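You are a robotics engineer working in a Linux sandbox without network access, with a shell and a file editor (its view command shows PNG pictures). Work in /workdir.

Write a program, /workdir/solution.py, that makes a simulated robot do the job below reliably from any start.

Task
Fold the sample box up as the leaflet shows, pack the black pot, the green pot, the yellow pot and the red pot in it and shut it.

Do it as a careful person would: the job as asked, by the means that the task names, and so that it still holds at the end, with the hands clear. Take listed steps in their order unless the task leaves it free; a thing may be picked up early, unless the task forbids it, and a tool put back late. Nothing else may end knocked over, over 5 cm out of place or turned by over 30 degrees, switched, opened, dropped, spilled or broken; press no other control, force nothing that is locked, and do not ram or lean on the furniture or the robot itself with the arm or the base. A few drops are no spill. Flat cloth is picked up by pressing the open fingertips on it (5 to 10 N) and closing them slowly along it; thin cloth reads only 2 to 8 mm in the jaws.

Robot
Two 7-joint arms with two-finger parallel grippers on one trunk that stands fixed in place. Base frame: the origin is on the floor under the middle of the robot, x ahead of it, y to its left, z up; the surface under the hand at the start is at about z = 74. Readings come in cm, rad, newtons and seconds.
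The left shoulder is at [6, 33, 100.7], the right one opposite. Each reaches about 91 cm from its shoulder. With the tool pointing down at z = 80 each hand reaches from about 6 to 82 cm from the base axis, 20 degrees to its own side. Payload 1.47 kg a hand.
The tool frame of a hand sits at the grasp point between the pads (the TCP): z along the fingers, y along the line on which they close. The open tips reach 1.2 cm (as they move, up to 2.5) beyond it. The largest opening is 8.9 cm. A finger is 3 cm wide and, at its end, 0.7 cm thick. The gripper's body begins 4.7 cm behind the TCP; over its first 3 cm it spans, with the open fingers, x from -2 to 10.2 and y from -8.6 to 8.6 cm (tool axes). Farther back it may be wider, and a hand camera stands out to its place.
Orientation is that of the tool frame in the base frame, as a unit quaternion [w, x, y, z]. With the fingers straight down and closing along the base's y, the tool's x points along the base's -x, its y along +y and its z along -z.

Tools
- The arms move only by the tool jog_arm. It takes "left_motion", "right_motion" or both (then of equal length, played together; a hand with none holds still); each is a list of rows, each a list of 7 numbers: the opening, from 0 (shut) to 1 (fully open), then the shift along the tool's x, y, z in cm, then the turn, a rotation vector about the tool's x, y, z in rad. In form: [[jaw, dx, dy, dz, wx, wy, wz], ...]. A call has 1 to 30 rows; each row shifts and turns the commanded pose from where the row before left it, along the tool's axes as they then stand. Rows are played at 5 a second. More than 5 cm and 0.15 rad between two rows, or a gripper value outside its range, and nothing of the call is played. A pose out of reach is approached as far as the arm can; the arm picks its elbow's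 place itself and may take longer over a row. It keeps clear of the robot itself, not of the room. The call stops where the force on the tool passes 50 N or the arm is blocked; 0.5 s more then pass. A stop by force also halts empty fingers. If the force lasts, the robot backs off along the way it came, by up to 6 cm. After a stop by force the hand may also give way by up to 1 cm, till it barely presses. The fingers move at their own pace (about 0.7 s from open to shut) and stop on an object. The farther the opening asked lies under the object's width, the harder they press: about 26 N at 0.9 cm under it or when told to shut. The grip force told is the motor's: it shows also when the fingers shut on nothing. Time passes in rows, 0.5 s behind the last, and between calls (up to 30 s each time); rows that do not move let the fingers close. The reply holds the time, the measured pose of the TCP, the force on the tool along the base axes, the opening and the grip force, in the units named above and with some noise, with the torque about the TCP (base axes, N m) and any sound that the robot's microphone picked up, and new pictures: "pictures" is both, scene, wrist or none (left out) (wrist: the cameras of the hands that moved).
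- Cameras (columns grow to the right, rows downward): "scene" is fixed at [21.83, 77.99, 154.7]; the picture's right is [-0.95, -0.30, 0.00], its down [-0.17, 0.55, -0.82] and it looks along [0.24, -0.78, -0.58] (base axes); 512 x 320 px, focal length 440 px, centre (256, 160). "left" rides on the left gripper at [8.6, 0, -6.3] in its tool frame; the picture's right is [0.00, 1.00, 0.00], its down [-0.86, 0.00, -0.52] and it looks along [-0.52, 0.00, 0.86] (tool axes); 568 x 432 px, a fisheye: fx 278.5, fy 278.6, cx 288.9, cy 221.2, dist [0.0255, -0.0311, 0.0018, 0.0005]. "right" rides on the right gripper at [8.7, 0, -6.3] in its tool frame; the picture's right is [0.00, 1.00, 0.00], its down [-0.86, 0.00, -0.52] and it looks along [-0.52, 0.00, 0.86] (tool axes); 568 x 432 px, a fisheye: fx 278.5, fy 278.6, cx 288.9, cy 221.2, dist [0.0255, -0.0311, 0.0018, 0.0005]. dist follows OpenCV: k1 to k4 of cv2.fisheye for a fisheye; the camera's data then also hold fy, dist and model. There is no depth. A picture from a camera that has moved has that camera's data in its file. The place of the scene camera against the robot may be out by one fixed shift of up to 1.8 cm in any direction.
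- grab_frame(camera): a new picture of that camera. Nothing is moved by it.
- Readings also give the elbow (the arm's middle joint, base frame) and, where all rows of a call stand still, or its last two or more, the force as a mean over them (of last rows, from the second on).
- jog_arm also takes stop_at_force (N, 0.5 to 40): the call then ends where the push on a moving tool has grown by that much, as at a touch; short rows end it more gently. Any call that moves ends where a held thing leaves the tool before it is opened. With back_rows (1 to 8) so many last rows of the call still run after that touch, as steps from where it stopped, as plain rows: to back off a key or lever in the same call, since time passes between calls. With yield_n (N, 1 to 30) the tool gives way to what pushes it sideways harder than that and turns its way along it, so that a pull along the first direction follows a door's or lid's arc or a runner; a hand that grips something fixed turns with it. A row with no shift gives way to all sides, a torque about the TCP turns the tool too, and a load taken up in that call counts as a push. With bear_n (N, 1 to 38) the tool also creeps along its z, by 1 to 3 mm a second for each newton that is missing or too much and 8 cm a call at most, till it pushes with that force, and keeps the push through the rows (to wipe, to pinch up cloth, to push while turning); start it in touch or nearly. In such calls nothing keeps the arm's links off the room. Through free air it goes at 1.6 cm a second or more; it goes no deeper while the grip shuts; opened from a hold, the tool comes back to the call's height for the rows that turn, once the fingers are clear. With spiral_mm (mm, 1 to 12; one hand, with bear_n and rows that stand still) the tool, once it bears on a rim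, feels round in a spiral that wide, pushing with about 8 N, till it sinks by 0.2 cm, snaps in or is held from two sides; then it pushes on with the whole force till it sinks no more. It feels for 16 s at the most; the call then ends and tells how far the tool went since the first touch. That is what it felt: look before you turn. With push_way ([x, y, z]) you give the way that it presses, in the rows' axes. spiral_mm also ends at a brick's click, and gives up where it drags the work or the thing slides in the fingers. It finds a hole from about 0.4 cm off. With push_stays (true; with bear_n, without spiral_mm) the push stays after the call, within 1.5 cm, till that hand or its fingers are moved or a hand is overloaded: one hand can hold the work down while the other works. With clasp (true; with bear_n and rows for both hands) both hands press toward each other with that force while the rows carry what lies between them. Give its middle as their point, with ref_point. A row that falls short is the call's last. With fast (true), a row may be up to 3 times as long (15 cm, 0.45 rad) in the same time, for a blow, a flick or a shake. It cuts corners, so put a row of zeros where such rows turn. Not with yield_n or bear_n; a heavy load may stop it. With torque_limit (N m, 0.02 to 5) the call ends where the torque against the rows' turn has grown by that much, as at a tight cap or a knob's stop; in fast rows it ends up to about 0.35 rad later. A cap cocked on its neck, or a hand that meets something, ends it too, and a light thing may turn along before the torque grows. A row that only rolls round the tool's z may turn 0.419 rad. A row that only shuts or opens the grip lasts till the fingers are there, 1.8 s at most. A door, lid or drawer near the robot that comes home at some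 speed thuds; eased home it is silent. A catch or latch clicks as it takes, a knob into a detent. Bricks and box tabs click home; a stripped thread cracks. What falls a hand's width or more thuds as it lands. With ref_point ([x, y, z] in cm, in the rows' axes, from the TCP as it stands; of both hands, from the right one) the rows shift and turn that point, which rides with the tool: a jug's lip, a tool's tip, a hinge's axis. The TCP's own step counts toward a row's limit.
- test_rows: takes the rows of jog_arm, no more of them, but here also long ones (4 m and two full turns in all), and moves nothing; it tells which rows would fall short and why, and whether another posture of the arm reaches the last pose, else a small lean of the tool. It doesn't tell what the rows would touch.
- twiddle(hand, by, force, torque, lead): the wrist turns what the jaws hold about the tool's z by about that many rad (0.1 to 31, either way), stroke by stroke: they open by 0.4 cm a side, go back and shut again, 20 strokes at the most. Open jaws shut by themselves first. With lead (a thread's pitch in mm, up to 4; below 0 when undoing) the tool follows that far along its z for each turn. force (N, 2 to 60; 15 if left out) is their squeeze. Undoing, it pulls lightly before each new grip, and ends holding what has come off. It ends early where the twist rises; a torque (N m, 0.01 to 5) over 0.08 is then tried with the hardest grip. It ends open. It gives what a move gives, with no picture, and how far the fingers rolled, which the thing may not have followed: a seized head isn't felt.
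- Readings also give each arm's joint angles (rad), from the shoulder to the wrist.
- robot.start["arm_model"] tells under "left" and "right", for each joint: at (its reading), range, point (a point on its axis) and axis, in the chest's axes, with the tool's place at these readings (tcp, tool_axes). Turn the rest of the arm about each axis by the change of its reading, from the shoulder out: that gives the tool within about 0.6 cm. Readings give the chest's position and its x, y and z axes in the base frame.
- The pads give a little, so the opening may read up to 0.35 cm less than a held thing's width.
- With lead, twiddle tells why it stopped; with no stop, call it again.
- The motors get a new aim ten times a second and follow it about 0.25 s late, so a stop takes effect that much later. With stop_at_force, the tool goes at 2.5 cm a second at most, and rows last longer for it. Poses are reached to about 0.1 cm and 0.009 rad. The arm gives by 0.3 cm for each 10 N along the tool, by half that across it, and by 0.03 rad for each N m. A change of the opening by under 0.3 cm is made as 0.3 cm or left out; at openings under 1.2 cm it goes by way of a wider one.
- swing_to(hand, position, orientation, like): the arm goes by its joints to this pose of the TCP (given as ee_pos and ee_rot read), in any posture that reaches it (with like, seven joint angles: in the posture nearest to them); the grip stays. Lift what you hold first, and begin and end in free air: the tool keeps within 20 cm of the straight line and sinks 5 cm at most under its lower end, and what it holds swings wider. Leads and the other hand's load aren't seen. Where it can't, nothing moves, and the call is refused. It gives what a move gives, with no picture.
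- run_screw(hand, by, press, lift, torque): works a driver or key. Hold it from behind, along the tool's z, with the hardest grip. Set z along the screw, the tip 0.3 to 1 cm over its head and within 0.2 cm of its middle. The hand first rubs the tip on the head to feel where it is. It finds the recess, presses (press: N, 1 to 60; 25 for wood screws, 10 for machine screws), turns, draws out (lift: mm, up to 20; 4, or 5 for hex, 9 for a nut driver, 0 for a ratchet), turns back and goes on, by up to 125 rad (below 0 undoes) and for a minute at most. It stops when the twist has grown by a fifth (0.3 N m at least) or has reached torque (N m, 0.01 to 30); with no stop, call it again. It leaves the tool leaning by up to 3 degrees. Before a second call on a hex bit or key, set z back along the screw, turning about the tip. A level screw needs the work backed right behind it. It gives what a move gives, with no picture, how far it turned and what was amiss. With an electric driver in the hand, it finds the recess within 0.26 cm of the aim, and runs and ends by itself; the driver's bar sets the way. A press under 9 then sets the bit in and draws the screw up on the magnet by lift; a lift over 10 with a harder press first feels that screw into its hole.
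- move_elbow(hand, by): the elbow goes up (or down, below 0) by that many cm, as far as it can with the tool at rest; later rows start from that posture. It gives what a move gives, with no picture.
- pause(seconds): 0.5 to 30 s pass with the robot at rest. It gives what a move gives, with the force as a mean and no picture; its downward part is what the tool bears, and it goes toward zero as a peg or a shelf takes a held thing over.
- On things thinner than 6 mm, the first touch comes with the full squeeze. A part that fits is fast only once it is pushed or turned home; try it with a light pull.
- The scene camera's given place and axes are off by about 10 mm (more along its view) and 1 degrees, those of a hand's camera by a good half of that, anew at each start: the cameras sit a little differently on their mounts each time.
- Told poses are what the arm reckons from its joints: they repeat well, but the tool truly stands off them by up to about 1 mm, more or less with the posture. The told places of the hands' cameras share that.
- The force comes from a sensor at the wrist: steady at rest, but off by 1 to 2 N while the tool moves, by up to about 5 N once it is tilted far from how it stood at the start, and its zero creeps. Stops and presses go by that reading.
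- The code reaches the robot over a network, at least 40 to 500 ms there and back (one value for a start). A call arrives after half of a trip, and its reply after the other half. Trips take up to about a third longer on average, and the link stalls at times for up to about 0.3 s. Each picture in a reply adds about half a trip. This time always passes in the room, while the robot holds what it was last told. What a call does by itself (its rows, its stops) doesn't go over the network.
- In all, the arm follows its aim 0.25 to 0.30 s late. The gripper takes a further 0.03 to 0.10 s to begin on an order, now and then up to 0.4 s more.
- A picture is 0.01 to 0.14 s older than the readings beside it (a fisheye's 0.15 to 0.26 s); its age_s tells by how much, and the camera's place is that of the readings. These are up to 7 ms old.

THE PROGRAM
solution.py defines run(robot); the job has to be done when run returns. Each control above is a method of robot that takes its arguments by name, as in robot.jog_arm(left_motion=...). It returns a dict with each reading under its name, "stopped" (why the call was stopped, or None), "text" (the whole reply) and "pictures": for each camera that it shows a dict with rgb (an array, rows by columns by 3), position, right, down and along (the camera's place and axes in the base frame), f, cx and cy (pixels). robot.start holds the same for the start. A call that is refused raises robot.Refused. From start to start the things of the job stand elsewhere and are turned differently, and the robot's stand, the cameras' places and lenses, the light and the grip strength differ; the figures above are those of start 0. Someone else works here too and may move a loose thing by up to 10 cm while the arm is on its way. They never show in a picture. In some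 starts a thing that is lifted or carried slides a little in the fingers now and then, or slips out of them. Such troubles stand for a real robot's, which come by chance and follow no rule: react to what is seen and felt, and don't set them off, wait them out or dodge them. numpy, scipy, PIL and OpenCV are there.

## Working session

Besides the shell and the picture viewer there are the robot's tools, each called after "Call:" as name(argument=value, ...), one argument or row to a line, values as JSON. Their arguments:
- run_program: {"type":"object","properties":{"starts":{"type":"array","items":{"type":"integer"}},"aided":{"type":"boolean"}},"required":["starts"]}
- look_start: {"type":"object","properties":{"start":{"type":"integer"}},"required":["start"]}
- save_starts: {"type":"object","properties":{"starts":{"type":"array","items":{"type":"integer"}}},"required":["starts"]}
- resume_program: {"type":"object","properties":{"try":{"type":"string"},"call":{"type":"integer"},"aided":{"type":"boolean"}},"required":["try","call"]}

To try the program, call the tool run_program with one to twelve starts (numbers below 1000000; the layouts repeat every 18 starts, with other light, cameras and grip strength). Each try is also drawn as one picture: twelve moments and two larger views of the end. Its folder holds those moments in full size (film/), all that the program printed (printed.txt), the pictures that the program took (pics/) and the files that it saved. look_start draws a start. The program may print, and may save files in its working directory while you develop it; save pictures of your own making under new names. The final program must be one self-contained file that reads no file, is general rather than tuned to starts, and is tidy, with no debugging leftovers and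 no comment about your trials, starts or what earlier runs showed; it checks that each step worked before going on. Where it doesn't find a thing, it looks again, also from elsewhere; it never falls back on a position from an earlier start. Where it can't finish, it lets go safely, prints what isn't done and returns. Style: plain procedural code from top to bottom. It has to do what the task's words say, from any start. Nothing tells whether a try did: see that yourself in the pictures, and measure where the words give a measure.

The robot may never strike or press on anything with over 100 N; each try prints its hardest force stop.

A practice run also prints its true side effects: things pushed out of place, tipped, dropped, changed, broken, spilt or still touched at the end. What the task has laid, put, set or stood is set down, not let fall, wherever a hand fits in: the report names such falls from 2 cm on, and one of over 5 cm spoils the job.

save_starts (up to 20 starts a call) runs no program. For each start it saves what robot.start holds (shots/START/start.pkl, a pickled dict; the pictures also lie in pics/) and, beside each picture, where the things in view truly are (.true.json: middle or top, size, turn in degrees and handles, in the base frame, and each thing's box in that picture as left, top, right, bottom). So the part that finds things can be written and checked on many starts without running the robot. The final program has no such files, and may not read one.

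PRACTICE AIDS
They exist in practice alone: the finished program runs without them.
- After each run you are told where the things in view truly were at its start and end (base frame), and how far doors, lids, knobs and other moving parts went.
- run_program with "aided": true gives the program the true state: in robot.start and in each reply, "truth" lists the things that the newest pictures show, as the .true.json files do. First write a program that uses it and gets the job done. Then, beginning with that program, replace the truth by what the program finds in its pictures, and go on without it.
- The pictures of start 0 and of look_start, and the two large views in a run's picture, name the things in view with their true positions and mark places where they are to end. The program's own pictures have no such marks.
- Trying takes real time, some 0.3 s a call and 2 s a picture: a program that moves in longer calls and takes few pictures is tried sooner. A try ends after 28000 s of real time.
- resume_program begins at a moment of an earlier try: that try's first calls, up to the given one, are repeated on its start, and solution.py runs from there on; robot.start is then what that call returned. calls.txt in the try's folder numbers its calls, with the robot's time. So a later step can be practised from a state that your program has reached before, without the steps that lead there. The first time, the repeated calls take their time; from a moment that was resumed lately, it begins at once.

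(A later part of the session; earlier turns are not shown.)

Call:
run_program(
  starts=[346,350,345,342],
  aided=true,
)

```text
start 346: the program ran to its end; ended at 240 s after 100 calls; force stops 0; side effects: none; picture: runs/077_start346/film.png
truly, at the start (base frame, cm): sample box middle [39.1, -7.7, 74.1], turned -4.0 degrees; black pot middle [57.5, 8.1, 75.2], turned -38.0 degrees; sample box inside top [39.1, -7.5, 74.3], turned -4.0 degrees; green pot middle [49.9, -28.2, 75.2], turned -153.0 degrees; yellow pot middle [56.9, -6.9, 75.2], turned -82.0 degrees; red pot middle [57.3, -14.6, 75.2], turned -52.0 degrees; sample box right front ear middle [49.0, -19.7, 74.1], turned to -0.0 degrees (shut 90.0, open 0.0); sample box inner wall middle [37.9, -24.6, 74.1], turned to -0.0 degrees (shut 90.0, open 0.0); sample box wall top middle [38.1, -21.8, 74.1], turned to -0.0 degrees (shut 90.0, open 0.0); sample box lid middle [40.7, 14.2, 74.1], turned to 0.0 degrees (shut 90.0, open 0.0); sample box front wall middle [38.3, -18.9, 74.1], turned to -0.0 degrees (shut 90.0, open 0.0); sample box back wall middle [39.9, 3.5, 74.1], turned to -0.0 degrees (shut 90.0, open 0.0); sample box left lid wing middle [31.1, 15.2, 74.1], turned to 0.0 degrees (shut 90.0, open 0.0); sample box left back ear middle [29.3, 4.2, 74.1], turned to 0.0 degrees (shut 90.0, open 0.0); sample box right lid wing middle [50.4, 13.8, 74.1], turned to 0.0 degrees (shut 90.0, open 0.0); sample box lid flap middle [41.4, 24.4, 74.1], turned to 0.0 degrees (shut 90.0, open 0.0)
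truly, at the end (base frame, cm): sample box middle [39.1, -8.6, 74.2], turned -4.0 degrees; black pot middle [55.9, -22.1, 75.2], turned -38.0 degrees; sample box inside top [39.1, -8.4, 74.3], turned -4.0 degrees; green pot middle [49.9, -28.2, 75.2], turned -153.0 degrees; yellow pot middle [56.9, -6.9, 75.2], turned -82.0 degrees; red pot middle [57.3, -14.6, 75.2], turned -52.0 degrees; sample box right front ear middle [48.9, -20.6, 74.2], turned to 0.0 degrees (shut 90.0, open 0.0); sample box inner wall middle [37.8, -25.5, 74.2], turned to 0.2 degrees (shut 90.0, open 0.0); sample box wall top middle [38.1, -22.6, 74.2], turned to 0.0 degrees (shut 90.0, open 0.0); sample box front wall middle [38.3, -19.8, 74.2], turned to 0.0 degrees (shut 90.0, open 0.0); sample box lid middle [40.7, 13.3, 74.2], turned to 0.0 degrees (shut 90.0, open 0.0); sample box left lid wing middle [31.1, 14.4, 74.2], turned to 0.0 degrees (shut 90.0, open 0.0); sample box back wall middle [39.9, 2.6, 74.2], turned to -0.0 degrees (shut 90.0, open 0.0); sample box left back ear middle [29.2, 3.4, 74.2], turned to 0.0 degrees (shut 90.0, open 0.0); sample box right lid wing middle [50.4, 12.9, 74.2], turned to 0.0 degrees (shut 90.0, open 0.0); sample box lid flap middle [41.4, 23.5, 74.2], turned to -0.0 degrees (shut 90.0, open 0.0)
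truly, parts that move: sample box right front ear turns from 90 (shut) to 0 (open) degrees: -0 at the start, -0 to -0 on the way, 0 at the end; sample box inner wall turns from 90 (shut) to 0 (open) degrees: -0 at the start, -0 to 0.2 on the way, 0.2 at the end; sample box wall top turns from 90 (shut) to 0 (open) degrees: -0 at the start, -0 to 0.1 on the way, 0 at the end; sample box lid turns from 90 (shut) to 0 (open) degrees: 0 at the start, 0 to 0 on the way, 0 at the end; sample box front wall turns from 90 (shut) to 0 (open) degrees: -0 at the start, -0 to -0 on the way, 0 at the end; sample box back wall turns from 90 (shut) to 0 (open) degrees: -0 at the start, -0.1 to -0 on the way, -0 at the end; sample box left lid wing turns from 90 (shut) to 0 (open) degrees: 0 at the start, 0 to 0 on the way, 0 at the end; sample box left back ear turns from 90 (shut) to 0 (open) degrees: 0 at the start, 0 to 0 on the way, 0 at the end
dragged  [39.1 -7.9 -4. ] (36.8, 5, -38) [39.  -8.1 -4.1]
dragged  [39.  -8.1 -4.1] (36.8, 5, -38) [39.  -8.1 -4.1]
dragged  [39.  -8.1 -4.1] (36.8, 5, -38) [39.  -8.4 -4.1]
dragged  [39.  -8.4 -4.1] (36.8, 5, -38) [39.  -8.7 -4.1]
dragged  [39.  -8.7 -4.1] (36.8, 5, -38) [38.9 -8.6 -4.2]
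PRELUDE DONE, call 100

start 350: the program ran to its end; ended at 287 s after 137 calls; force stops 0; side effects: none; picture: runs/077_start350/film.png
truly, at the start (base frame, cm): sample box middle [53.3, -1.6, 74.1], turned -5.0 degrees; black pot middle [71.9, 27.8, 75.2], turned 73.0 degrees; sample box inside top [53.3, -1.4, 74.3], turned -5.0 degrees; green pot middle [72.4, 18.6, 75.2], turned 83.0 degrees; yellow pot middle [70.5, 11.5, 75.2], turned -153.0 degrees; red pot middle [72.0, -6.2, 75.2], turned 126.0 degrees; sample box left lid wing middle [45.5, 21.5, 74.1], turned to 0.0 degrees (shut 90.0, open 0.0); sample box lid middle [55.2, 20.3, 74.1], turned to 0.0 degrees (shut 90.0, open 0.0); sample box lid flap middle [56.0, 30.5, 74.1], turned to 0.0 degrees (shut 90.0, open 0.0); sample box left front ear middle [41.7, -11.8, 74.1], turned to -0.0 degrees (shut 90.0, open 0.0); sample box front wall middle [52.3, -12.7, 74.1], turned to -0.0 degrees (shut 90.0, open 0.0); sample box wall top middle [52.1, -15.6, 74.1], turned to -0.0 degrees (shut 90.0, open 0.0); sample box left back ear middle [43.6, 10.5, 74.1], turned to 0.0 degrees (shut 90.0, open 0.0); sample box left side middle [42.6, -0.6, 74.1], turned to -0.0 degrees (shut 90.0, open 0.0); sample box inner wall middle [51.8, -18.5, 74.1], turned to -0.0 degrees (shut 90.0, open 0.0); sample box back wall middle [54.2, 9.6, 74.1], turned to -0.0 degrees (shut 90.0, open 0.0)
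truly, at the end (base frame, cm): sample box middle [53.4, -9.2, 74.2], turned -15.0 degrees; black pot middle [71.9, 27.8, 75.2], turned 73.0 degrees; sample box inside top [53.4, -9.1, 74.3], turned -15.0 degrees; green pot middle [71.8, 38.0, 75.2], turned 83.0 degrees; yellow pot middle [65.9, 33.0, 75.2], turned -153.0 degrees; red pot middle [71.7, -25.1, 75.2], turned 125.0 degrees; sample box left lid wing middle [49.6, 14.8, 74.2], turned to 0.2 degrees (shut 90.0, open 0.0); sample box left side middle [43.0, -6.5, 74.2], turned to 0.0 degrees (shut 90.0, open 0.0); sample box left front ear middle [40.2, -17.4, 74.2], turned to 0.0 degrees (shut 90.0, open 0.0); sample box lid flap middle [61.5, 21.9, 74.2], turned to 0.0 degrees (shut 90.0, open 0.0); sample box front wall middle [50.5, -20.1, 74.2], turned to 0.0 degrees (shut 90.0, open 0.0); sample box lid middle [58.9, 12.0, 74.2], turned to -0.0 degrees (shut 90.0, open 0.0); sample box wall top middle [49.8, -22.9, 74.2], turned to -0.0 degrees (shut 90.0, open 0.0); sample box left back ear middle [45.8, 4.3, 74.2], turned to 0.0 degrees (shut 90.0, open 0.0); sample box inner wall middle [49.1, -25.6, 74.2], turned to 0.0 degrees (shut 90.0, open 0.0); sample box back wall middle [56.2, 1.6, 74.2], turned to 0.0 degrees (shut 90.0, open 0.0)
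truly, parts that move: sample box left lid wing turns from 90 (shut) to 0 (open) degrees: 0 at the start, 0 to 0.2 on the way, 0.2 at the end; sample box lid turns from 90 (shut) to 0 (open) degrees: 0 at the start, 0 to 0 on the way, -0 at the end; sample box lid flap turns from 90 (shut) to 0 (open) degrees: 0 at the start, 0 to 0.1 on the way, 0 at the end; sample box left front ear turns from 90 (shut) to 0 (open) degrees: -0 at the start, -0 to -0 on the way, 0 at the end; sample box front wall turns from 90 (shut) to 0 (open) degrees: -0 at the start, -0 to -0 on the way, 0 at the end; sample box wall top turns from 90 (shut) to 0 (open) degrees: -0 at the start, -0 to -0 on the way, -0 at the end; sample box left back ear turns from 90 (shut) to 0 (open) degrees: 0 at the start, 0 to 0 on the way, 0 at the end; sample box left side turns from 90 (shut) to 0 (open) degrees: -0 at the start, -0 to -0 on the way, 0 at the end
dragged  [53.3 -1.7 -4.5] (54.8, -19, -35) [53.3 -3.7 -7. ]
dragged  [53.3 -3.7 -7. ] (54.8, -19, -35) [53.3 -4.1 -7.4]
dragged  [53.3 -4.1 -7.4] (54.8, -19, -35) [53.3 -4.1 -7.4]
dragged  [53.3 -4.1 -7.4] (54.8, -19, -35) [ 53.3  -9.3 -14.3]
dragged  [ 53.3  -9.3 -14.3] (54.8, -19, -35) [ 53.3  -9.3 -14.3]
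PRELUDE DONE, call 137

start 345: the program ran to its end; ended at 225 s after 106 calls; force stops 0; side effects: none; picture: runs/077_start345/film.png
truly, at the start (base frame, cm): sample box middle [35.7, -0.2, 74.1], turned -160.0 degrees; black pot middle [55.9, 1.4, 75.2], turned 150.0 degrees; sample box inside top [35.7, -0.4, 74.3], turned -160.0 degrees; green pot middle [58.6, 11.6, 75.2], turned -14.0 degrees; yellow pot middle [54.5, 21.3, 75.2], turned 19.0 degrees; red pot middle [58.2, -12.2, 75.2], turned 171.0 degrees; sample box lid middle [43.2, -20.8, 74.1], turned to 0.0 degrees (shut 90.0, open 0.0); sample box back wall middle [39.5, -10.8, 74.1], turned to -0.0 degrees (shut 90.0, open 0.0); sample box left lid wing middle [52.4, -17.8, 74.1], turned to 0.0 degrees (shut 90.0, open 0.0); sample box right lid wing middle [34.3, -24.5, 74.1], turned to 0.0 degrees (shut 90.0, open 0.0); sample box left back ear middle [49.6, -7.0, 74.1], turned to 0.0 degrees (shut 90.0, open 0.0); sample box left front ear middle [41.8, 14.0, 74.1], turned to -0.0 degrees (shut 90.0, open 0.0); sample box lid flap middle [46.8, -30.4, 74.1], turned to 0.0 degrees (shut 90.0, open 0.0); sample box right back ear middle [29.5, -14.4, 74.1], turned to 0.0 degrees (shut 90.0, open 0.0); sample box inner wall middle [29.8, 15.7, 74.1], turned to -0.0 degrees (shut 90.0, open 0.0); sample box wall top middle [30.8, 13.0, 74.1], turned to -0.0 degrees (shut 90.0, open 0.0)
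truly, at the end (base frame, cm): sample box middle [33.6, 4.1, 74.2], turned -170.0 degrees; black pot middle [55.9, 1.4, 75.2], turned 150.0 degrees; sample box inside top [33.6, 3.9, 74.3], turned -170.0 degrees; green pot middle [58.6, 11.6, 75.2], turned -14.0 degrees; yellow pot middle [53.6, 26.0, 75.2], turned 19.0 degrees; red pot middle [58.2, -12.2, 75.2], turned 171.0 degrees; sample box left lid wing middle [46.8, -16.3, 74.2], turned to 0.1 degrees (shut 90.0, open 0.0); sample box lid middle [37.2, -17.5, 74.2], turned to 0.0 degrees (shut 90.0, open 0.0); sample box lid flap middle [38.9, -27.6, 74.2], turned to -0.0 degrees (shut 90.0, open 0.0); sample box left back ear middle [46.0, -5.2, 74.2], turned to 0.0 degrees (shut 90.0, open 0.0); sample box left front ear middle [42.3, 16.9, 74.2], turned to 0.0 degrees (shut 90.0, open 0.0); sample box back wall middle [35.5, -7.0, 74.1], turned to 0.0 degrees (shut 90.0, open 0.0); sample box right lid wing middle [27.7, -19.5, 74.2], turned to 0.0 degrees (shut 90.0, open 0.0); sample box wall top middle [31.3, 18.0, 74.2], turned to -0.1 degrees (shut 90.0, open 0.0); sample box front wall middle [31.7, 15.2, 74.2], turned to 0.1 degrees (shut 90.0, open 0.0); sample box inner wall middle [30.8, 20.8, 74.2], turned to -0.0 degrees (shut 90.0, open 0.0)
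truly, parts that move: sample box lid turns from 90 (shut) to 0 (open) degrees: 0 at the start, 0 to 0.1 on the way, 0 at the end; sample box back wall turns from 90 (shut) to 0 (open) degrees: -0 at the start, -0 to -0 on the way, 0 at the end; sample box left lid wing turns from 90 (shut) to 0 (open) degrees: 0 at the start, 0 to 0.1 on the way, 0.1 at the end; sample box right lid wing turns from 90 (shut) to 0 (open) degrees: 0 at the start, 0 to 0 on the way, 0 at the end; sample box left back ear turns from 90 (shut) to 0 (open) degrees: 0 at the start, 0 to 0 on the way, 0 at the end; sample box left front ear turns from 90 (shut) to 0 (open) degrees: -0 at the start, -0 to -0 on the way, 0 at the end; sample box lid flap turns from 90 (shut) to 0 (open) degrees: 0 at the start, -0.1 to 0 on the way, -0 at the end; sample box right back ear turns from 90 (shut) to 0 (open) degrees: 0 at the start, 0 to 0 on the way, 0 at the end
dragged  [35.7 -0.  20. ] (35.8, 8, -38) [34.8  1.6 15.6]
dragged  [34.8  1.6 15.6] (35.8, 8, -38) [34.8  1.7 15.5]
dragged  [34.8  1.7 15.5] (35.8, 8, -38) [34.1  3.1 11.8]
dragged  [34.1  3.1 11.8] (35.8, 8, -38) [34.1  3.  11.7]
dragged  [34.1  3.  11.7] (35.8, 8, -38) [33.7  4.2  9.3]
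PRELUDE DONE, call 106

start 342: the program ran to its end; ended at 275 s after 127 calls; force stops 0; side effects: none; picture: runs/077_start342/film.png
truly, at the start (base frame, cm): sample box middle [45.7, -18.5, 74.1], turned -165.0 degrees; black pot middle [66.4, -24.6, 75.2], turned 146.0 degrees; sample box inside top [45.8, -18.6, 74.3], turned -165.0 degrees; green pot middle [64.5, 5.4, 75.2], turned -21.0 degrees; yellow pot middle [66.0, -0.9, 75.2], turned -92.0 degrees; red pot middle [62.6, -13.9, 75.2], turned -84.0 degrees; sample box back wall middle [48.7, -29.3, 74.1], turned to -0.0 degrees (shut 90.0, open 0.0); sample box right back ear middle [38.3, -32.0, 74.1], turned to 0.0 degrees (shut 90.0, open 0.0); sample box right lid wing middle [42.2, -42.5, 74.1], turned to 0.0 degrees (shut 90.0, open 0.0); sample box lid middle [51.5, -39.6, 74.1], turned to 0.0 degrees (shut 90.0, open 0.0); sample box left lid wing middle [60.9, -37.4, 74.1], turned to 0.0 degrees (shut 90.0, open 0.0); sample box right side middle [35.4, -21.3, 74.1], turned to -0.0 degrees (shut 90.0, open 0.0); sample box left back ear middle [59.0, -26.5, 74.1], turned to 0.0 degrees (shut 90.0, open 0.0); sample box inner wall middle [41.3, -2.1, 74.1], turned to -0.0 degrees (shut 90.0, open 0.0); sample box lid flap middle [54.1, -49.5, 74.1], turned to 0.0 degrees (shut 90.0, open 0.0); sample box wall top middle [42.0, -4.8, 74.1], turned to -0.0 degrees (shut 90.0, open 0.0)
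truly, at the end (base frame, cm): sample box middle [46.4, -17.1, 74.2], turned -161.0 degrees; black pot middle [57.8, 0.0, 75.2], turned 146.0 degrees; sample box inside top [46.5, -17.3, 74.3], turned -161.0 degrees; green pot middle [64.5, 5.4, 75.2], turned -21.0 degrees; yellow pot middle [66.0, -0.9, 75.2], turned -92.0 degrees; red pot middle [65.8, -11.0, 75.2], turned -84.0 degrees; sample box right back ear middle [40.0, -31.2, 74.2], turned to 0.0 degrees (shut 90.0, open 0.0); sample box right lid wing middle [44.6, -41.4, 74.2], turned to 0.0 degrees (shut 90.0, open 0.0); sample box back wall middle [50.1, -27.7, 74.1], turned to 0.0 degrees (shut 90.0, open 0.0); sample box lid middle [53.6, -37.9, 74.2], turned to 0.0 degrees (shut 90.0, open 0.0); sample box inner wall middle [40.8, -1.1, 74.1], turned to 0.1 degrees (shut 90.0, open 0.0); sample box right side middle [36.3, -20.7, 74.2], turned to 0.0 degrees (shut 90.0, open 0.0); sample box lid flap middle [57.0, -47.5, 74.2], turned to -0.0 degrees (shut 90.0, open 0.0); sample box left lid wing middle [62.9, -35.0, 74.2], turned to 0.0 degrees (shut 90.0, open 0.0); sample box wall top middle [41.8, -3.8, 74.2], turned to -0.1 degrees (shut 90.0, open 0.0); sample box left back ear middle [60.2, -24.2, 74.2], turned to 0.0 degrees (shut 90.0, open 0.0)
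truly, parts that move: sample box back wall turns from 90 (shut) to 0 (open) degrees: -0 at the start, -0 to -0 on the way, 0 at the end; sample box right back ear turns from 90 (shut) to 0 (open) degrees: 0 at the start, 0 to 0 on the way, 0 at the end; sample box right lid wing turns from 90 (shut) to 0 (open) degrees: 0 at the start, 0 to 0 on the way, 0 at the end; sample box lid turns from 90 (shut) to 0 (open) degrees: 0 at the start, 0 to 0.2 on the way, 0 at the end; sample box left lid wing turns from 90 (shut) to 0 (open) degrees: 0 at the start, 0 to 0 on the way, 0 at the end; sample box right side turns from 90 (shut) to 0 (open) degrees: -0 at the start, -0 to -0 on the way, 0 at the end; sample box left back ear turns from 90 (shut) to 0 (open) degrees: 0 at the start, 0 to 0 on the way, 0 at the end; sample box inner wall turns from 90 (shut) to 0 (open) degrees: -0 at the start, -0 to 0.1 on the way, 0.1 at the end
dragged  [ 45.8 -18.4  15. ] (48.8, -19, 38) [ 45.9 -18.1  15.8]
dragged  [ 45.9 -18.1  15.8] (48.8, -19, 38) [ 46.1 -17.9  17.2]
dragged  [ 46.1 -17.9  17.2] (48.8, -19, 38) [ 46.4 -17.5  18.4]
dragged  [ 46.4 -17.5  18.4] (48.8, -19, 38) [ 46.4 -17.4  18.9]
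dragged  [ 46.4 -17.4  18.9] (48.8, -19, 38) [ 46.4 -17.1  19.1]
PRELUDE DONE, call 127
```

```bash
cd /workdir && ./build.sh && wc -l solution.py src/*.py && diff src_v6/e_pots.py src/e_pots.py; for f in a_core b_vision c_look d_fold f_run; do cmp src_v6/$f.py src/$f.py; done
```

```text
  1375 solution.py
   297 src/a_core.py
   235 src/b_vision.py
   115 src/c_look.py
   396 src/d_fold.py
   193 src/e_pots.py
    82 src/f_run.py
  2693 total
24,25c24,37
< def choose_grip(colour, hand):
<     """The bearing and lean for a pot: fingers clear of its neighbours, camera clear of what stands behind."""
---
> def pot_hand(colour):
>     return "left" if now["pots"][colour][1] > 0 else "right"
> 
> 
> def from_shoulder(hand, points):
>     """The level way from a hand's shoulder to points in the base frame."""
>     return (points - now["arm model"][hand]["point"][0]) * [1, 1, 0]
> 
> 
> def choose_grip(colour, hand, target):
>     """The bearing that keeps the fingers clear of a pot's neighbours, and the lean.
> 
>     The wrist leans back to keep the camera clear of what stands behind, and to reach far pots and targets.
>     """
29,30c41,43
<     lean = np.interp(pot[0] - now["edge"], [32, 37], [0, -25])
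<     outward = to_box(pot) - to_box(np.array(now["arm model"][hand]["point"][0]))
---
>     stretch = np.linalg.norm(from_shoulder(hand, np.array([pot, target])), axis=1).max()
>     lean = np.interp(max(pot[0] - now["edge"] - 32, stretch - 67), [0, 5], [0, -25])
>     outward = from_shoulder(hand, pot) @ box_frame()[1]
41,43c54,56
< def pick_pot(colour):
<     """Look at a pot from close above and grip it; give the hand and how it stands."""
<     hand = "left" if now["pots"][colour][1] > 0 else "right"
---
> def pick_pot(colour, target):
>     """Look at a pot from close above and grip it for the way to a target; give the hand and how it stands."""
>     hand = pot_hand(colour)
47c60
<         bearing, lean = choose_grip(colour, hand)
---
>         bearing, lean = choose_grip(colour, hand, target)
91c104,105
<     hand, spot, bearing, lean = pick_pot(colour)
---
>     beside = np.array([17, slot[1], 0])
>     hand, spot, bearing, lean = pick_pot(colour, to_base(beside))
93c107
<     lane = max(spot[0], 17)
---
>     lane = max(spot[0], beside[0] - 0.12 * lean)
95c109
<                  at_pot([lane, slot[1]], 3.2, axes, 2.9), at_pot([14, slot[1]], 6.6, axes, 2.9)])
---
>                  at_pot(beside, 3.2, axes, 2.9), at_pot(beside - 3 * X, 6.6, axes, 2.9)])
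130c144
<     spots = spots[value_at(bare, spots) > 0]
---
>     spots = spots[(value_at(bare, spots) > 0) & (np.linalg.norm(from_shoulder(pot_hand(colour), spots), axis=1) < 75)]
134c148
<             hand, start, bearing, lean = pick_pot(colour)
---
>             hand, start, bearing, lean = pick_pot(colour, spot)
```

```bash
cd /workdir && cat src/a_core.py src/b_vision.py
```

```text
"""Fold the sample box, pack the four pots in it and shut it.

Lengths are in cm and angles in degrees. Most places are given in the box
frame: its origin is on the table under the middle of the box's floor, y points
to the lid and x away from the robot (so it is a mirrored frame when the lid
lies to the robot's right). The "lid hand" is the one on the lid's side, the
"front hand" is the other.
"""
from contextlib import suppress
from itertools import product

import cv2
import numpy as np
from scipy.optimize import least_squares
from scipy.spatial.transform import Rotation

X, Y, Z = np.eye(3)
HANDS = ("left", "right")
LID, FRONT = 1, -1
SIDES = {-1: "near", 1: "far"}
ENDS = {FRONT: "front", LID: "back"}
FRONT_PANELS = ("front wall", "wall top", "inner wall")
COLOURS = ("black", "green", "yellow", "red")

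CARD = 0.3
POT_HEIGHT = 2.5
POT_WIDTH = 4.0
SLOTS = np.array([[-3.5, 3.6, CARD], [3.5, 3.6, CARD], [-3.5, -3.1, CARD], [3.5, -3.1, CARD]])

FULL_OPENING = 8.89
POSTURE = [0.2, 0.1, 0.4, 2.0, 0.0, 1.0, 0.6]
ELBOW_OUT = [-0.8, 0.6, 0.9, 1.9, 0.0, 1.0, 0.6]
JOINT_GIVE = np.array([0.4, 1.1, 1.3, 1.1, 3.0, 1.7, 8.0]) * 1e-5
EVEN_GIVE = 0.025
EDGE_PUSH = 19.0
HOLD_PUSH = 38.0
NEAREST_BOX = 39.0

now = {}


def sin(angle):
    return np.sin(np.radians(angle))


def cos(angle):
    return np.cos(np.radians(angle))


def turn(vector):
    return Rotation.from_rotvec(vector, degrees=True).as_matrix()


def need(condition, complaint):
    if not condition:
        raise RuntimeError(complaint)


# ------------------------------------------------------------------ the blank

def mirrored(half):
    return half + [(-x, y) for x, y in reversed(half)]


# name: (parent, distance of the crease from the origin, way out from it, flat outline)
PANELS = {
    "floor": (None, 0.0, Y, mirrored([(8.15, -8.65), (8.15, 8.66)])),
    "front wall": ("floor", 8.65, -Y, mirrored([(8.15, -8.65), (8.15, -13.75)])),
    "wall top": ("front wall", 13.75, -Y, mirrored([(7.8, -13.75), (7.8, -14.43)])),
    "inner wall": ("wall top", 14.43, -Y, mirrored(
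        [(7.8, -14.43), (7.5, -19.2), (6.07, -19.2), (6.07, -19.5), (2.8, -19.5), (2.8, -19.2)])),
    "back wall": ("floor", 8.66, Y, mirrored([(8.15, 8.66), (8.15, 13.76)])),
    "lid": ("back wall", 13.76, Y, mirrored([(7.85, 13.76), (7.85, 30.07)])),
    "flap": ("lid", 30.07, Y, mirrored([(7.3, 30.07), (6.1, 34.4)])),
}
for s, side in SIDES.items():
    PANELS[f"{side} side"] = ("floor", 8.15, s * X, [
        (s * 8.15, -8.32), (s * 13.15, -8.32), (s * 13.15, 8.32), (s * 8.15, 8.32)])
    PANELS[f"{side} wing"] = ("lid", 7.72, s * X, [(s * x, y) for x, y in (
        (7.72, 14.35), (9.22, 15.1), (10.72, 16.9), (12.0, 19.2), (12.0, 27.8), (7.72, 29.45))])
    for e, end in ENDS.items():
        PANELS[f"{side} {end} ear"] = (f"{side} side", 8.32, e * Y, [(s * x, e * y) for x, y in (
            (8.4, 8.32), (13.0, 8.32), (13.0, 12.2), (12.0, 14.2), (8.4, 14.2))])


def patch(x0, x1, y0, y1):
    return np.array([(x0, y0), (x1, y0), (x1, y1), (x0, y1)], np.float32)


# Patches of table beside the flat blank that the fingers and the hands need.
SIDE_LANES = [patch(13, 17, -7.6, 1.6), patch(-17, -13, -7.6, 1.6)]
END_LANES = [patch(12, 15.8, 21.9, 28), patch(-1.5, 1.5, -23.2, -19), patch(-13, 13.5, 12, 39)]


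def box_frame(place=None):
    """Origin and axes of the box frame for a place (x, y, turn) of the box."""
    x, y, yaw = now["place"] if place is None else place
    return np.array([x, y, now["table"]]), turn(yaw * Z) @ np.diag([1, now["mirror"], 1])


def to_box(points, place=None):
    origin, axes = box_frame(place)
    return (points - origin) @ axes


def to_base(points, place=None):
    origin, axes = box_frame(place)
    return points @ axes.T + origin


def folded(place, angles):
    """For each panel, the rotation and shift that take it from the flat blank to the base frame."""
    origin, axes = box_frame(place)
    frames = {None: (axes, origin)}
    for name, (parent, distance, out, _) in PANELS.items():
        axes, origin = frames[parent]
        crease = distance * out + CARD / 2 * Z
        fold = turn(angles[name] * np.cross(out, Z))
        frames[name] = (axes @ fold, origin + axes @ (crease - fold @ crease))
    return [frames[name] for name in PANELS]


def faces(place, angles):
    """The corners of both faces of every panel, in the base frame."""
    return [np.array([(x, y, z) for x, y in panel[3]]) @ axes.T + origin
            for panel, (axes, origin) in zip(PANELS.values(), folded(place, angles)) for z in (0, CARD)]


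def rim_points():
    """Points along the panels' edges: their panel, flat position and the edge's direction."""
    index, points, ways = [], [], []
    for i, (_, _, _, outline) in enumerate(PANELS.values()):
        corners = np.array([(x, y, CARD / 2) for x, y in outline])
        for a, b in zip(corners, np.roll(corners, -1, axis=0)):
            length = np.linalg.norm(b - a)
            for along in np.arange(0.5, length - 0.45, 0.5):
                index.append(i)
                points.append(a + (b - a) * along / length)
                ways.append((b - a) / length)
    return np.array(index), np.array(points), np.array(ways)


RIM_PANEL, RIM_POINT, RIM_WAY = rim_points()


# ------------------------------------------------------------------- the arms

def reading(hand, name):
    return now["reply"][f"{hand}_{name}"]


def tool_pose(hand):
    w, x, y, z = reading(hand, "ee_rot")
    return np.array(reading(hand, "ee_pos"), float), Rotation.from_quat([x, y, z, w]).as_matrix()


def take_stock(hand):
    """Take the measured pose as the one from which the next rows start."""
    now["aim"][hand] = (*tool_pose(hand), now["aim"][hand][2])


def finger_reach(opening):
    """How far the fingertips stand out beyond the TCP."""
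    return np.sqrt(5.5 ** 2 - ((opening - 1.8) / 2) ** 2) - 2.98


def tip(hand):
    position, axes = tool_pose(hand)
    return to_box(position + axes[:, 2] * finger_reach(min(reading(hand, "grip_width"), FULL_OPENING)))


def force(hand):
    return np.array(reading(hand, "force")) @ box_frame()[1]


def give(hand, load):
    """How far the fingertips yield to a force on them, in the arm's present posture."""
    model = now["arm model"][hand]
    axes, origin = np.eye(3), np.array(now["reply"]["chest position"], float)
    levers = []
    for point, axis, zero, angle in zip(
            np.array(model["point"]), np.array(model["axis"]), model["at"], reading(hand, "joint angles")):
        levers.append(np.cross(axes @ axis, to_base(tip(hand)) - (axes @ point + origin)))
        joint = turn(np.degrees(angle - zero) * axis)
        axes, origin = axes @ joint, origin + axes @ (point - joint @ point)
    jacobian = np.array(levers) @ box_frame()[1]
    return jacobian.T @ (JOINT_GIVE * (jacobian @ load)) + EVEN_GIVE * load


def stance(camera=0.0, x=0.0, y=0.0):
    """Tool axes: fingers down, the camera at that bearing, the wrist leaning so far toward x and y."""
    return turn([-y, x, 0]) @ turn(camera * Z) @ np.diag([1.0, -1.0, -1.0])


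def pose(point, axes, opening=0.0, offset=(0, 0, 0), place=None):
    """The aim that puts the fingertips, or a point at that offset from them, at a point."""
    position = np.array(point, float) - axes @ (np.array(offset, float) + finger_reach(opening) * Z)
    return to_base(position, place), box_frame(place)[1] @ axes @ np.diag([1, now["mirror"], 1]), opening


def touching(point, axes, way=-Z):
    """The aim that puts the corner of the shut fingertips that leads along a way at a point."""
    lead = np.clip(20 * (way @ axes), -1, 1)
    return pose(point, axes, offset=lead * [1.5, 0.45, 0])


def shifted(hand, shift=(0, 0, 0), opening=None):
    position, axes, old = now["aim"][hand]
    return position + box_frame()[1] @ np.array(shift, float), axes, old if opening is None else opening


def play(paths, step=4.0, dwell=0, **options):
    """Move each hand through its list of aims, all in step; give the reason of a stop, if any."""
    count = max(len(path) for path in paths.values()) + dwell
    rows = {hand: [] for hand in paths}
    for i in range(count):
        legs = {}
        for hand, path in paths.items():
            start, axes, _ = now["aim"][hand]
            end, end_axes, opening = now["aim"][hand] = path[min(i, len(path) - 1)]
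            legs[hand] = (axes, end - start, Rotation.from_matrix(axes.T @ end_axes).as_rotvec(), opening)
        parts = max(max(1, np.linalg.norm(shift) / step, np.linalg.norm(twist) / 0.14)
                    for _, shift, twist, _ in legs.values())
        parts = int(np.ceil(parts - 1e-6))
        for hand, (axes, shift, twist, opening) in legs.items():
            for _ in range(parts):
                row = [np.clip(opening / FULL_OPENING, 0, 1), *(shift @ axes / parts), *(twist / parts)]
                rows[hand].append([float(value) for value in row])
                axes = axes @ Rotation.from_rotvec(twist / parts).as_matrix()
    for first in range(0, max(len(each) for each in rows.values()), 30):
        motions = {f"{hand}_motion": rows[hand][first:first + 30] for hand in paths}
        reply = now["reply"] = now["robot"].jog_arm(**motions, **options)
        now["clicks"] += reply["text"].count("click")
        if reply["stopped"]:
            for hand in HANDS:
                take_stock(hand)
            return reply["stopped"]
    return None


def move(paths, **options):
    """A move that has to run to its end."""
    stop = play(paths, **options)
    need(not stop, f"a move was stopped ({stop})")
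    need("out of reach" not in now["reply"]["text"], "a pose was out of reach")


def squeeze(paths, **options):
    """A move in which springy card may come loose between the fingers, or jolt the resting hand, without harm."""
    ends = {hand: paths.get(hand, [now["aim"][hand]])[-1:] for hand in HANDS}
    for _ in range(4):
        stop = play(paths, **options)
        if not stop:
            return
        need("held thing" in stop or not any(f"{hand} hand" in stop for hand in paths), f"a move was stopped ({stop})")
        paths, options = ends, {**options, "step": 0.5}
    need(False, "the card kept slipping between the fingers")


def travel(paths, **options):
    """A move that ends in free air, where any miss can be measured and made up."""
    for _ in range(3):
        stop = play(paths, dwell=2, **options)
        need(not stop, f"a move was stopped ({stop})")
        missed = {}
        for hand, path in paths.items():
            position, axes = tool_pose(hand)
            twist = Rotation.from_matrix(axes.T @ path[-1][1]).magnitude()
            if np.linalg.norm(position - path[-1][0]) > 0.2 or twist > 0.015:
                take_stock(hand)
                missed[hand] = path[-1:]
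        paths = missed
        if not paths:
            return
    need(all(np.linalg.norm(tool_pose(hand)[0] - path[-1][0]) < 0.6 for hand, path in paths.items()),
         "a pose was out of reach")


def swing(hand, aim, posture=POSTURE):
    x, y, z, w = Rotation.from_matrix(aim[1]).as_quat().tolist()
    now["reply"] = now["robot"].swing_to(hand=hand, position=aim[0].tolist(), orientation=[w, x, y, z], like=posture)
    take_stock(hand)


def straighten(hand, posture=POSTURE, slack=0.7):
    """Bring an arm whose elbow has wandered back to a posture; the hand ends where it is."""
    if np.abs(np.subtract(reading(hand, "joint angles"), posture))[[0, 2, 4]].max() > slack:
        try:
            swing(hand, now["aim"][hand], posture)
        except now["robot"].Refused:
            pass


def wait(seconds):
    now["reply"] = now["robot"].pause(seconds=seconds)


# ---------------------------------------------------------------- the cameras

CELL = 0.25
MAP_X, MAP_Y = np.meshgrid(np.arange(0, 110, CELL), np.arange(-80, 80, CELL), indexing="ij")


def new_view(name, picture):
    rgb = cv2.GaussianBlur(np.asarray(picture["rgb"], np.float32), (0, 0), 0.7)
    warmth = rgb[..., 0] - rgb[..., 2]
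    return {"name": name, "lens": picture, "rgb": rgb, "warmth": warmth, "tint": warmth / (rgb.sum(axis=2) + 30),
            "position": np.array(picture["position"], float),
            "axes": np.array([picture[axis] for axis in ("right", "down", "along")], float).T}


def snap(*names):
    return [new_view(name, now["robot"].grab_frame(camera=name)["pictures"][name]) for name in names]


def camera_pose(view, mounts=None):
    """The told place and axes of a camera, put right for how it sits on its mount."""
    mount = (mounts or now["mounts"]).get(view["name"], np.zeros(6))
    return view["position"] + view["axes"] @ mount[:3], view["axes"] @ turn(mount[3:])


def pixels(view, points):
    position, axes = camera_pose(view)
    lens = view["lens"]
    x, y, z = np.moveaxis((points - position) @ axes, -1, 0)
    if lens.get("model") == "fisheye":
        radius = np.hypot(x, y) + 1e-9
        angle = np.minimum(np.arctan2(radius, z), 1.5)
        scale = angle * np.polyval([*lens["dist"][::-1], 1], angle ** 2) / radius
    else:
        scale = 1 / np.maximum(z, 1e-3)
    return np.stack([lens["cx"] + lens["f"] * scale * x, lens["cy"] + lens.get("fy", lens["f"]) * scale * y], -1)


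def sample(view, layer, points):
    spots = np.clip(pixels(view, points), -10, 3000).astype(np.float32)
    return cv2.remap(view[layer], spots[..., 0], spots[..., 1], cv2.INTER_LINEAR)


def from_above(view, layer, height=0.0):
    """A layer of a picture as a map of the level plane at that height over the table."""
    return sample(view, layer, np.dstack([MAP_X, MAP_Y, np.full(MAP_X.shape, now["table"] + height)]))


def card_or_table(view, height=0.0):
    """A map that is 1 where the picture has the card's colour, -1 where it has the table's, else 0."""
    tint = from_above(view, "tint", height)
    return (tint > 0.09).astype(np.float32) - (tint < -0.07)


def on_table(points, eye):
    """Where points fall on the table as seen from a camera."""
    drop = np.maximum(eye[2] - points[..., 2:], 3.0)
    return eye + (points - eye) * (eye[2] - now["table"]) / drop


def cells(points):
    return (points[..., :2] - [MAP_X[0, 0], MAP_Y[0, 0]]) / CELL


def value_at(chart, points):
    fine = len(chart) // len(MAP_X)
    row, column = np.clip(np.round(fine * cells(points)).astype(int), 0, np.array(chart.shape[:2]) - 1).T
    return chart[row, column]


def silhouette(view, outlines, fine=1):
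    """A map, so many times finer than the others, of the table that the box hides from a camera."""
    eye = camera_pose(view)[0]
    hidden = np.zeros(fine * np.array(MAP_X.shape), np.uint8)
    for corners in outlines:
        polygon = np.round(16 * fine * cells(on_table(corners, eye))[:, ::-1]).astype(np.int32)
        cv2.fillPoly(hidden, [polygon], 1, shift=4)
    return hidden


def ring(inner, outer):
    span = np.arange(-int(outer / CELL), int(outer / CELL) + 1) * CELL
    radius = np.hypot(*np.meshgrid(span, span))
    return ((inner <= radius) & (radius <= outer)).astype(np.uint8)


def disc(radius):
    return ring(0, radius)


def search_box(views, yaws):
    """The place at which the box's low panels best match the pictures, and the match (1 at most)."""
    best = (-1.0, now["place"])
    charts = [card_or_table(view)[::2, ::2] for view in views]
    for yaw in yaws:
        x, y, _ = now["place"]
        outlines = faces((x, y, yaw), now["angles"])
        low = [corners for corners in outlines if corners[:, 2].max() < now["table"] + 8]
        spectrum = 0
        for view, chart in zip(views, charts):
            inside = silhouette(view, low)[::2, ::2]
            around = cv2.dilate(inside, disc(2.5)[::2, ::2]) * (1 - silhouette(view, outlines)[::2, ::2])
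            pattern = (inside / max(inside.sum(), 1) - around / max(around.sum(), 1)).astype(np.float32)
            spectrum = spectrum + cv2.mulSpectrums(cv2.dft(chart), cv2.dft(pattern), 0, conjB=True)
        match = np.fft.fftshift(cv2.idft(spectrum, flags=cv2.DFT_SCALE | cv2.DFT_REAL_OUTPUT)) / (2 * len(views))
        shift = (np.array(np.unravel_index(match.argmax(), match.shape)) - np.array(match.shape) // 2) * 2 * CELL
        if match.max() > best[0]:
            best = (match.max(), np.array([x + shift[0], y + shift[1], yaw]))
    return best[1], best[0]


def choose_folds(views, choices):
    """Of several sets of fold angles, take the one that the pictures bear out; the first wins a tie."""
    charts = [card_or_table(view) for view in views]
    scores = []
    for choice in choices:
        outlines = faces(now["place"], {**now["angles"], **choice})
        covered = sum((chart * silhouette(view, outlines)).sum() for view, chart in zip(views, charts))
        scores.append(covered * CELL ** 2 - 0.03 * sum(abs(choice[name] - choices[0][name]) for name in choice))
    now["angles"].update(choices[int(np.argmax(scores))])


def rim_in_base(place, angles, chosen, offset):
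    """Chosen rim points, each moved by an offset in the flat blank, in the base frame."""
    axes, origins = (np.array(part)[RIM_PANEL[chosen]] for part in zip(*folded(place, angles)))
    return np.einsum("nij,nj->ni", axes, RIM_POINT[chosen] + offset) + origins


def find_edges(view, span):
    """Follow the box's silhouette and find the step from card to table within so many pixels of it."""
    place, angles = now["place"], now["angles"]
    eye, axes = camera_pose(view)
    hidden = silhouette(view, faces(place, angles), 4)
    every = np.arange(len(RIM_POINT))
    spot, ahead, above = (on_table(rim_in_base(place, angles, every, offset), eye)
                          for offset in (0, 0.1 * RIM_WAY, 0.1 * Z))
    out = np.cross(ahead - spot, Z)
    out /= np.linalg.norm(out, axis=1, keepdims=True) + 1e-9
    sign = value_at(hidden, spot - 0.6 * out).astype(int) - value_at(hidden, spot + 0.6 * out)
    chosen = np.flatnonzero(sign)
    out = (sign[:, None] * out)[chosen]
    face = np.sign(((above - spot)[chosen] * out).sum(axis=1))[:, None] * CARD / 2 * Z
    spot = on_table(rim_in_base(place, angles, chosen, face), eye)
    pitch = 0.1 / (np.linalg.norm(pixels(view, spot + 0.1 * out) - pixels(view, spot), axis=1) + 1e-3)

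    offsets = np.arange(-span - 3, span + 3.1, 0.5)
    line = spot[:, None] + (pitch[:, None] * offsets)[..., None] * out[:, None]
    warmth, tint = sample(view, "warmth", line), sample(view, "tint", line)
    fall = warmth[:, 4:-8] - warmth[:, 8:-4]
    outermost = value_at(hidden, spot + 0.15 * out) == 0
    fitting = (tint[:, :-12] > 0.06) & (tint[:, 12:] < -0.07) & outermost[:, None]
    peak = np.clip(np.argmax(fall * fitting, axis=1), 1, fall.shape[1] - 2)
    rows = np.arange(len(peak))
    before, top, after = (fall[rows, peak + k] for k in (-1, 0, 1))
    found = fitting[rows, peak] & (top >= np.maximum(before, after)) & (top > 8)
    offset = offsets[peak + 6] + 0.25 * (after - before) / (2 * top - before - after + 1e-6)
    rays = (spot + (offset * pitch)[:, None] * out - eye) @ axes
    return view, chosen[found], face[found], out[found], pitch[found], rays[found]


def fit_box(views, loose=(), calibrate=False):
    """Fit the box's place and the loose folds, or the cameras' mounts, to the edges in the pictures.

    Gives the number of edge points that fit and their share of all that were found.
    """
    cameras = HANDS if calibrate else ()
    values = np.concatenate([now["place"], [0.0], [now["angles"][name] for name in loose],
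                             *(now["mounts"][name] for name in cameras)])
    expected = np.concatenate([values[:4 + len(loose)], np.zeros(6 * len(cameras))])
    spread = np.array([10, 10, 20, 0.2] + [5.0] * len(loose) + [0.3] * 6 * len(cameras))

    def unpack(values):
        angles = {**now["angles"], **dict(zip(loose, values[4:]))}
        mounts = {**now["mounts"], **dict(zip(cameras, values[4 + len(loose):].reshape(-1, 6)))}
        return values[:3], angles, mounts

    def misses(values):
        place, angles, mounts = unpack(values)
        parts = []
        for view, chosen, face, out, pitch, rays in edges:
            eye, axes = camera_pose(view, mounts)
            rays = rays @ axes.T
            seen = eye + rays * (now["table"] - eye[2]) / rays[:, 2:]
            model = on_table(rim_in_base(place, angles, chosen, face), eye)
            parts.append(((seen - model) * out).sum(axis=1) / pitch - values[3])
        return np.concatenate(parts)

    for span, slack in ((16, 4.0), (10, 2.0), (5, 1.0), (3, 0.7)):
        edges = [find_edges(view, span) for view in views]
        for _ in range(2):
            weights = (1 + (misses(values) / slack) ** 2) ** -0.5
            values = least_squares(lambda v: np.concatenate([weights * misses(v), (v - expected) / spread]),
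                                   values, method="lm", max_nfev=3 * (len(values) + 1)).x
        now["place"], now["angles"], now["mounts"] = unpack(values)
    edges = [find_edges(view, 8) for view in views]
    good = np.abs(misses(values)) < 1.5
    return good.sum(), good.sum() / max(len(good), 1)


def find_table(views):
    """A map of the bare table top."""
    seen = np.any([card_or_table(view) < 0 for view in views], axis=0).astype(np.uint8)
    count, patches, sizes, _ = cv2.connectedComponentsWithStats(cv2.morphologyEx(seen, cv2.MORPH_OPEN, disc(0.8)))
    need(count > 1, "the table was not found")
    return (patches == 1 + sizes[1:, cv2.CC_STAT_AREA].argmax()).astype(np.uint8)


def mean_over(chart, shape):
    return cv2.filter2D(chart, -1, shape / shape.sum())


def find_pots(views):
    """The pots' places by colour: each shows a white label in the ring of its cap."""
    cap = np.argwhere(ring(1.6, 1.9)) - int(1.9 / CELL)
    found = []
    for view in views:
        rgb = from_above(view, "rgb", POT_HEIGHT)
        white, label = rgb.min(axis=2), mean_over(rgb, disc(1.1))
        contrast = 1 - (cv2.dilate(white, ring(1.7, 2.1)) + 20) / (label.min(axis=2) + 20)
        score = cv2.GaussianBlur(contrast, (0, 0), 0.6)
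        surround = mean_over(np.abs(card_or_table(view, POT_HEIGHT)), ring(2.5, 4.5))
        peaks = (score == cv2.dilate(score, disc(2.0))) & (score > 0.15) & (surround > 0.4)
        for cell in np.argwhere(peaks[8:-8, 8:-8]) + 8:
            r, g, b = (rgb[tuple((cell + cap).T)] / label[tuple(cell)]).T
            likeness = np.array([0.2 - np.ptp([r, g, b], axis=0) / 2, g - (r + b) / 2, np.minimum(r, g) - b, r - g])
            votes = ((likeness == likeness.max(axis=0)) & (likeness > 0.05)).mean(axis=1)
            near = tuple(slice(i - 2, i + 3) for i in cell)
            weight = np.maximum(score[near] - 0.6 * score[tuple(cell)], 0)
            place = np.array([*(np.average(chart[near], weights=weight) for chart in (MAP_X, MAP_Y)), now["table"]])
            if votes.max() > 0.75:
                found.append((score[tuple(cell)], COLOURS[votes.argmax()], place))
    pots = {}
    for _, colour, place in sorted(found, key=lambda each: -each[0]):
        if colour not in pots and all(np.linalg.norm(place - other) > 3 for other in pots.values()):
            pots[colour] = place
    return pots
```

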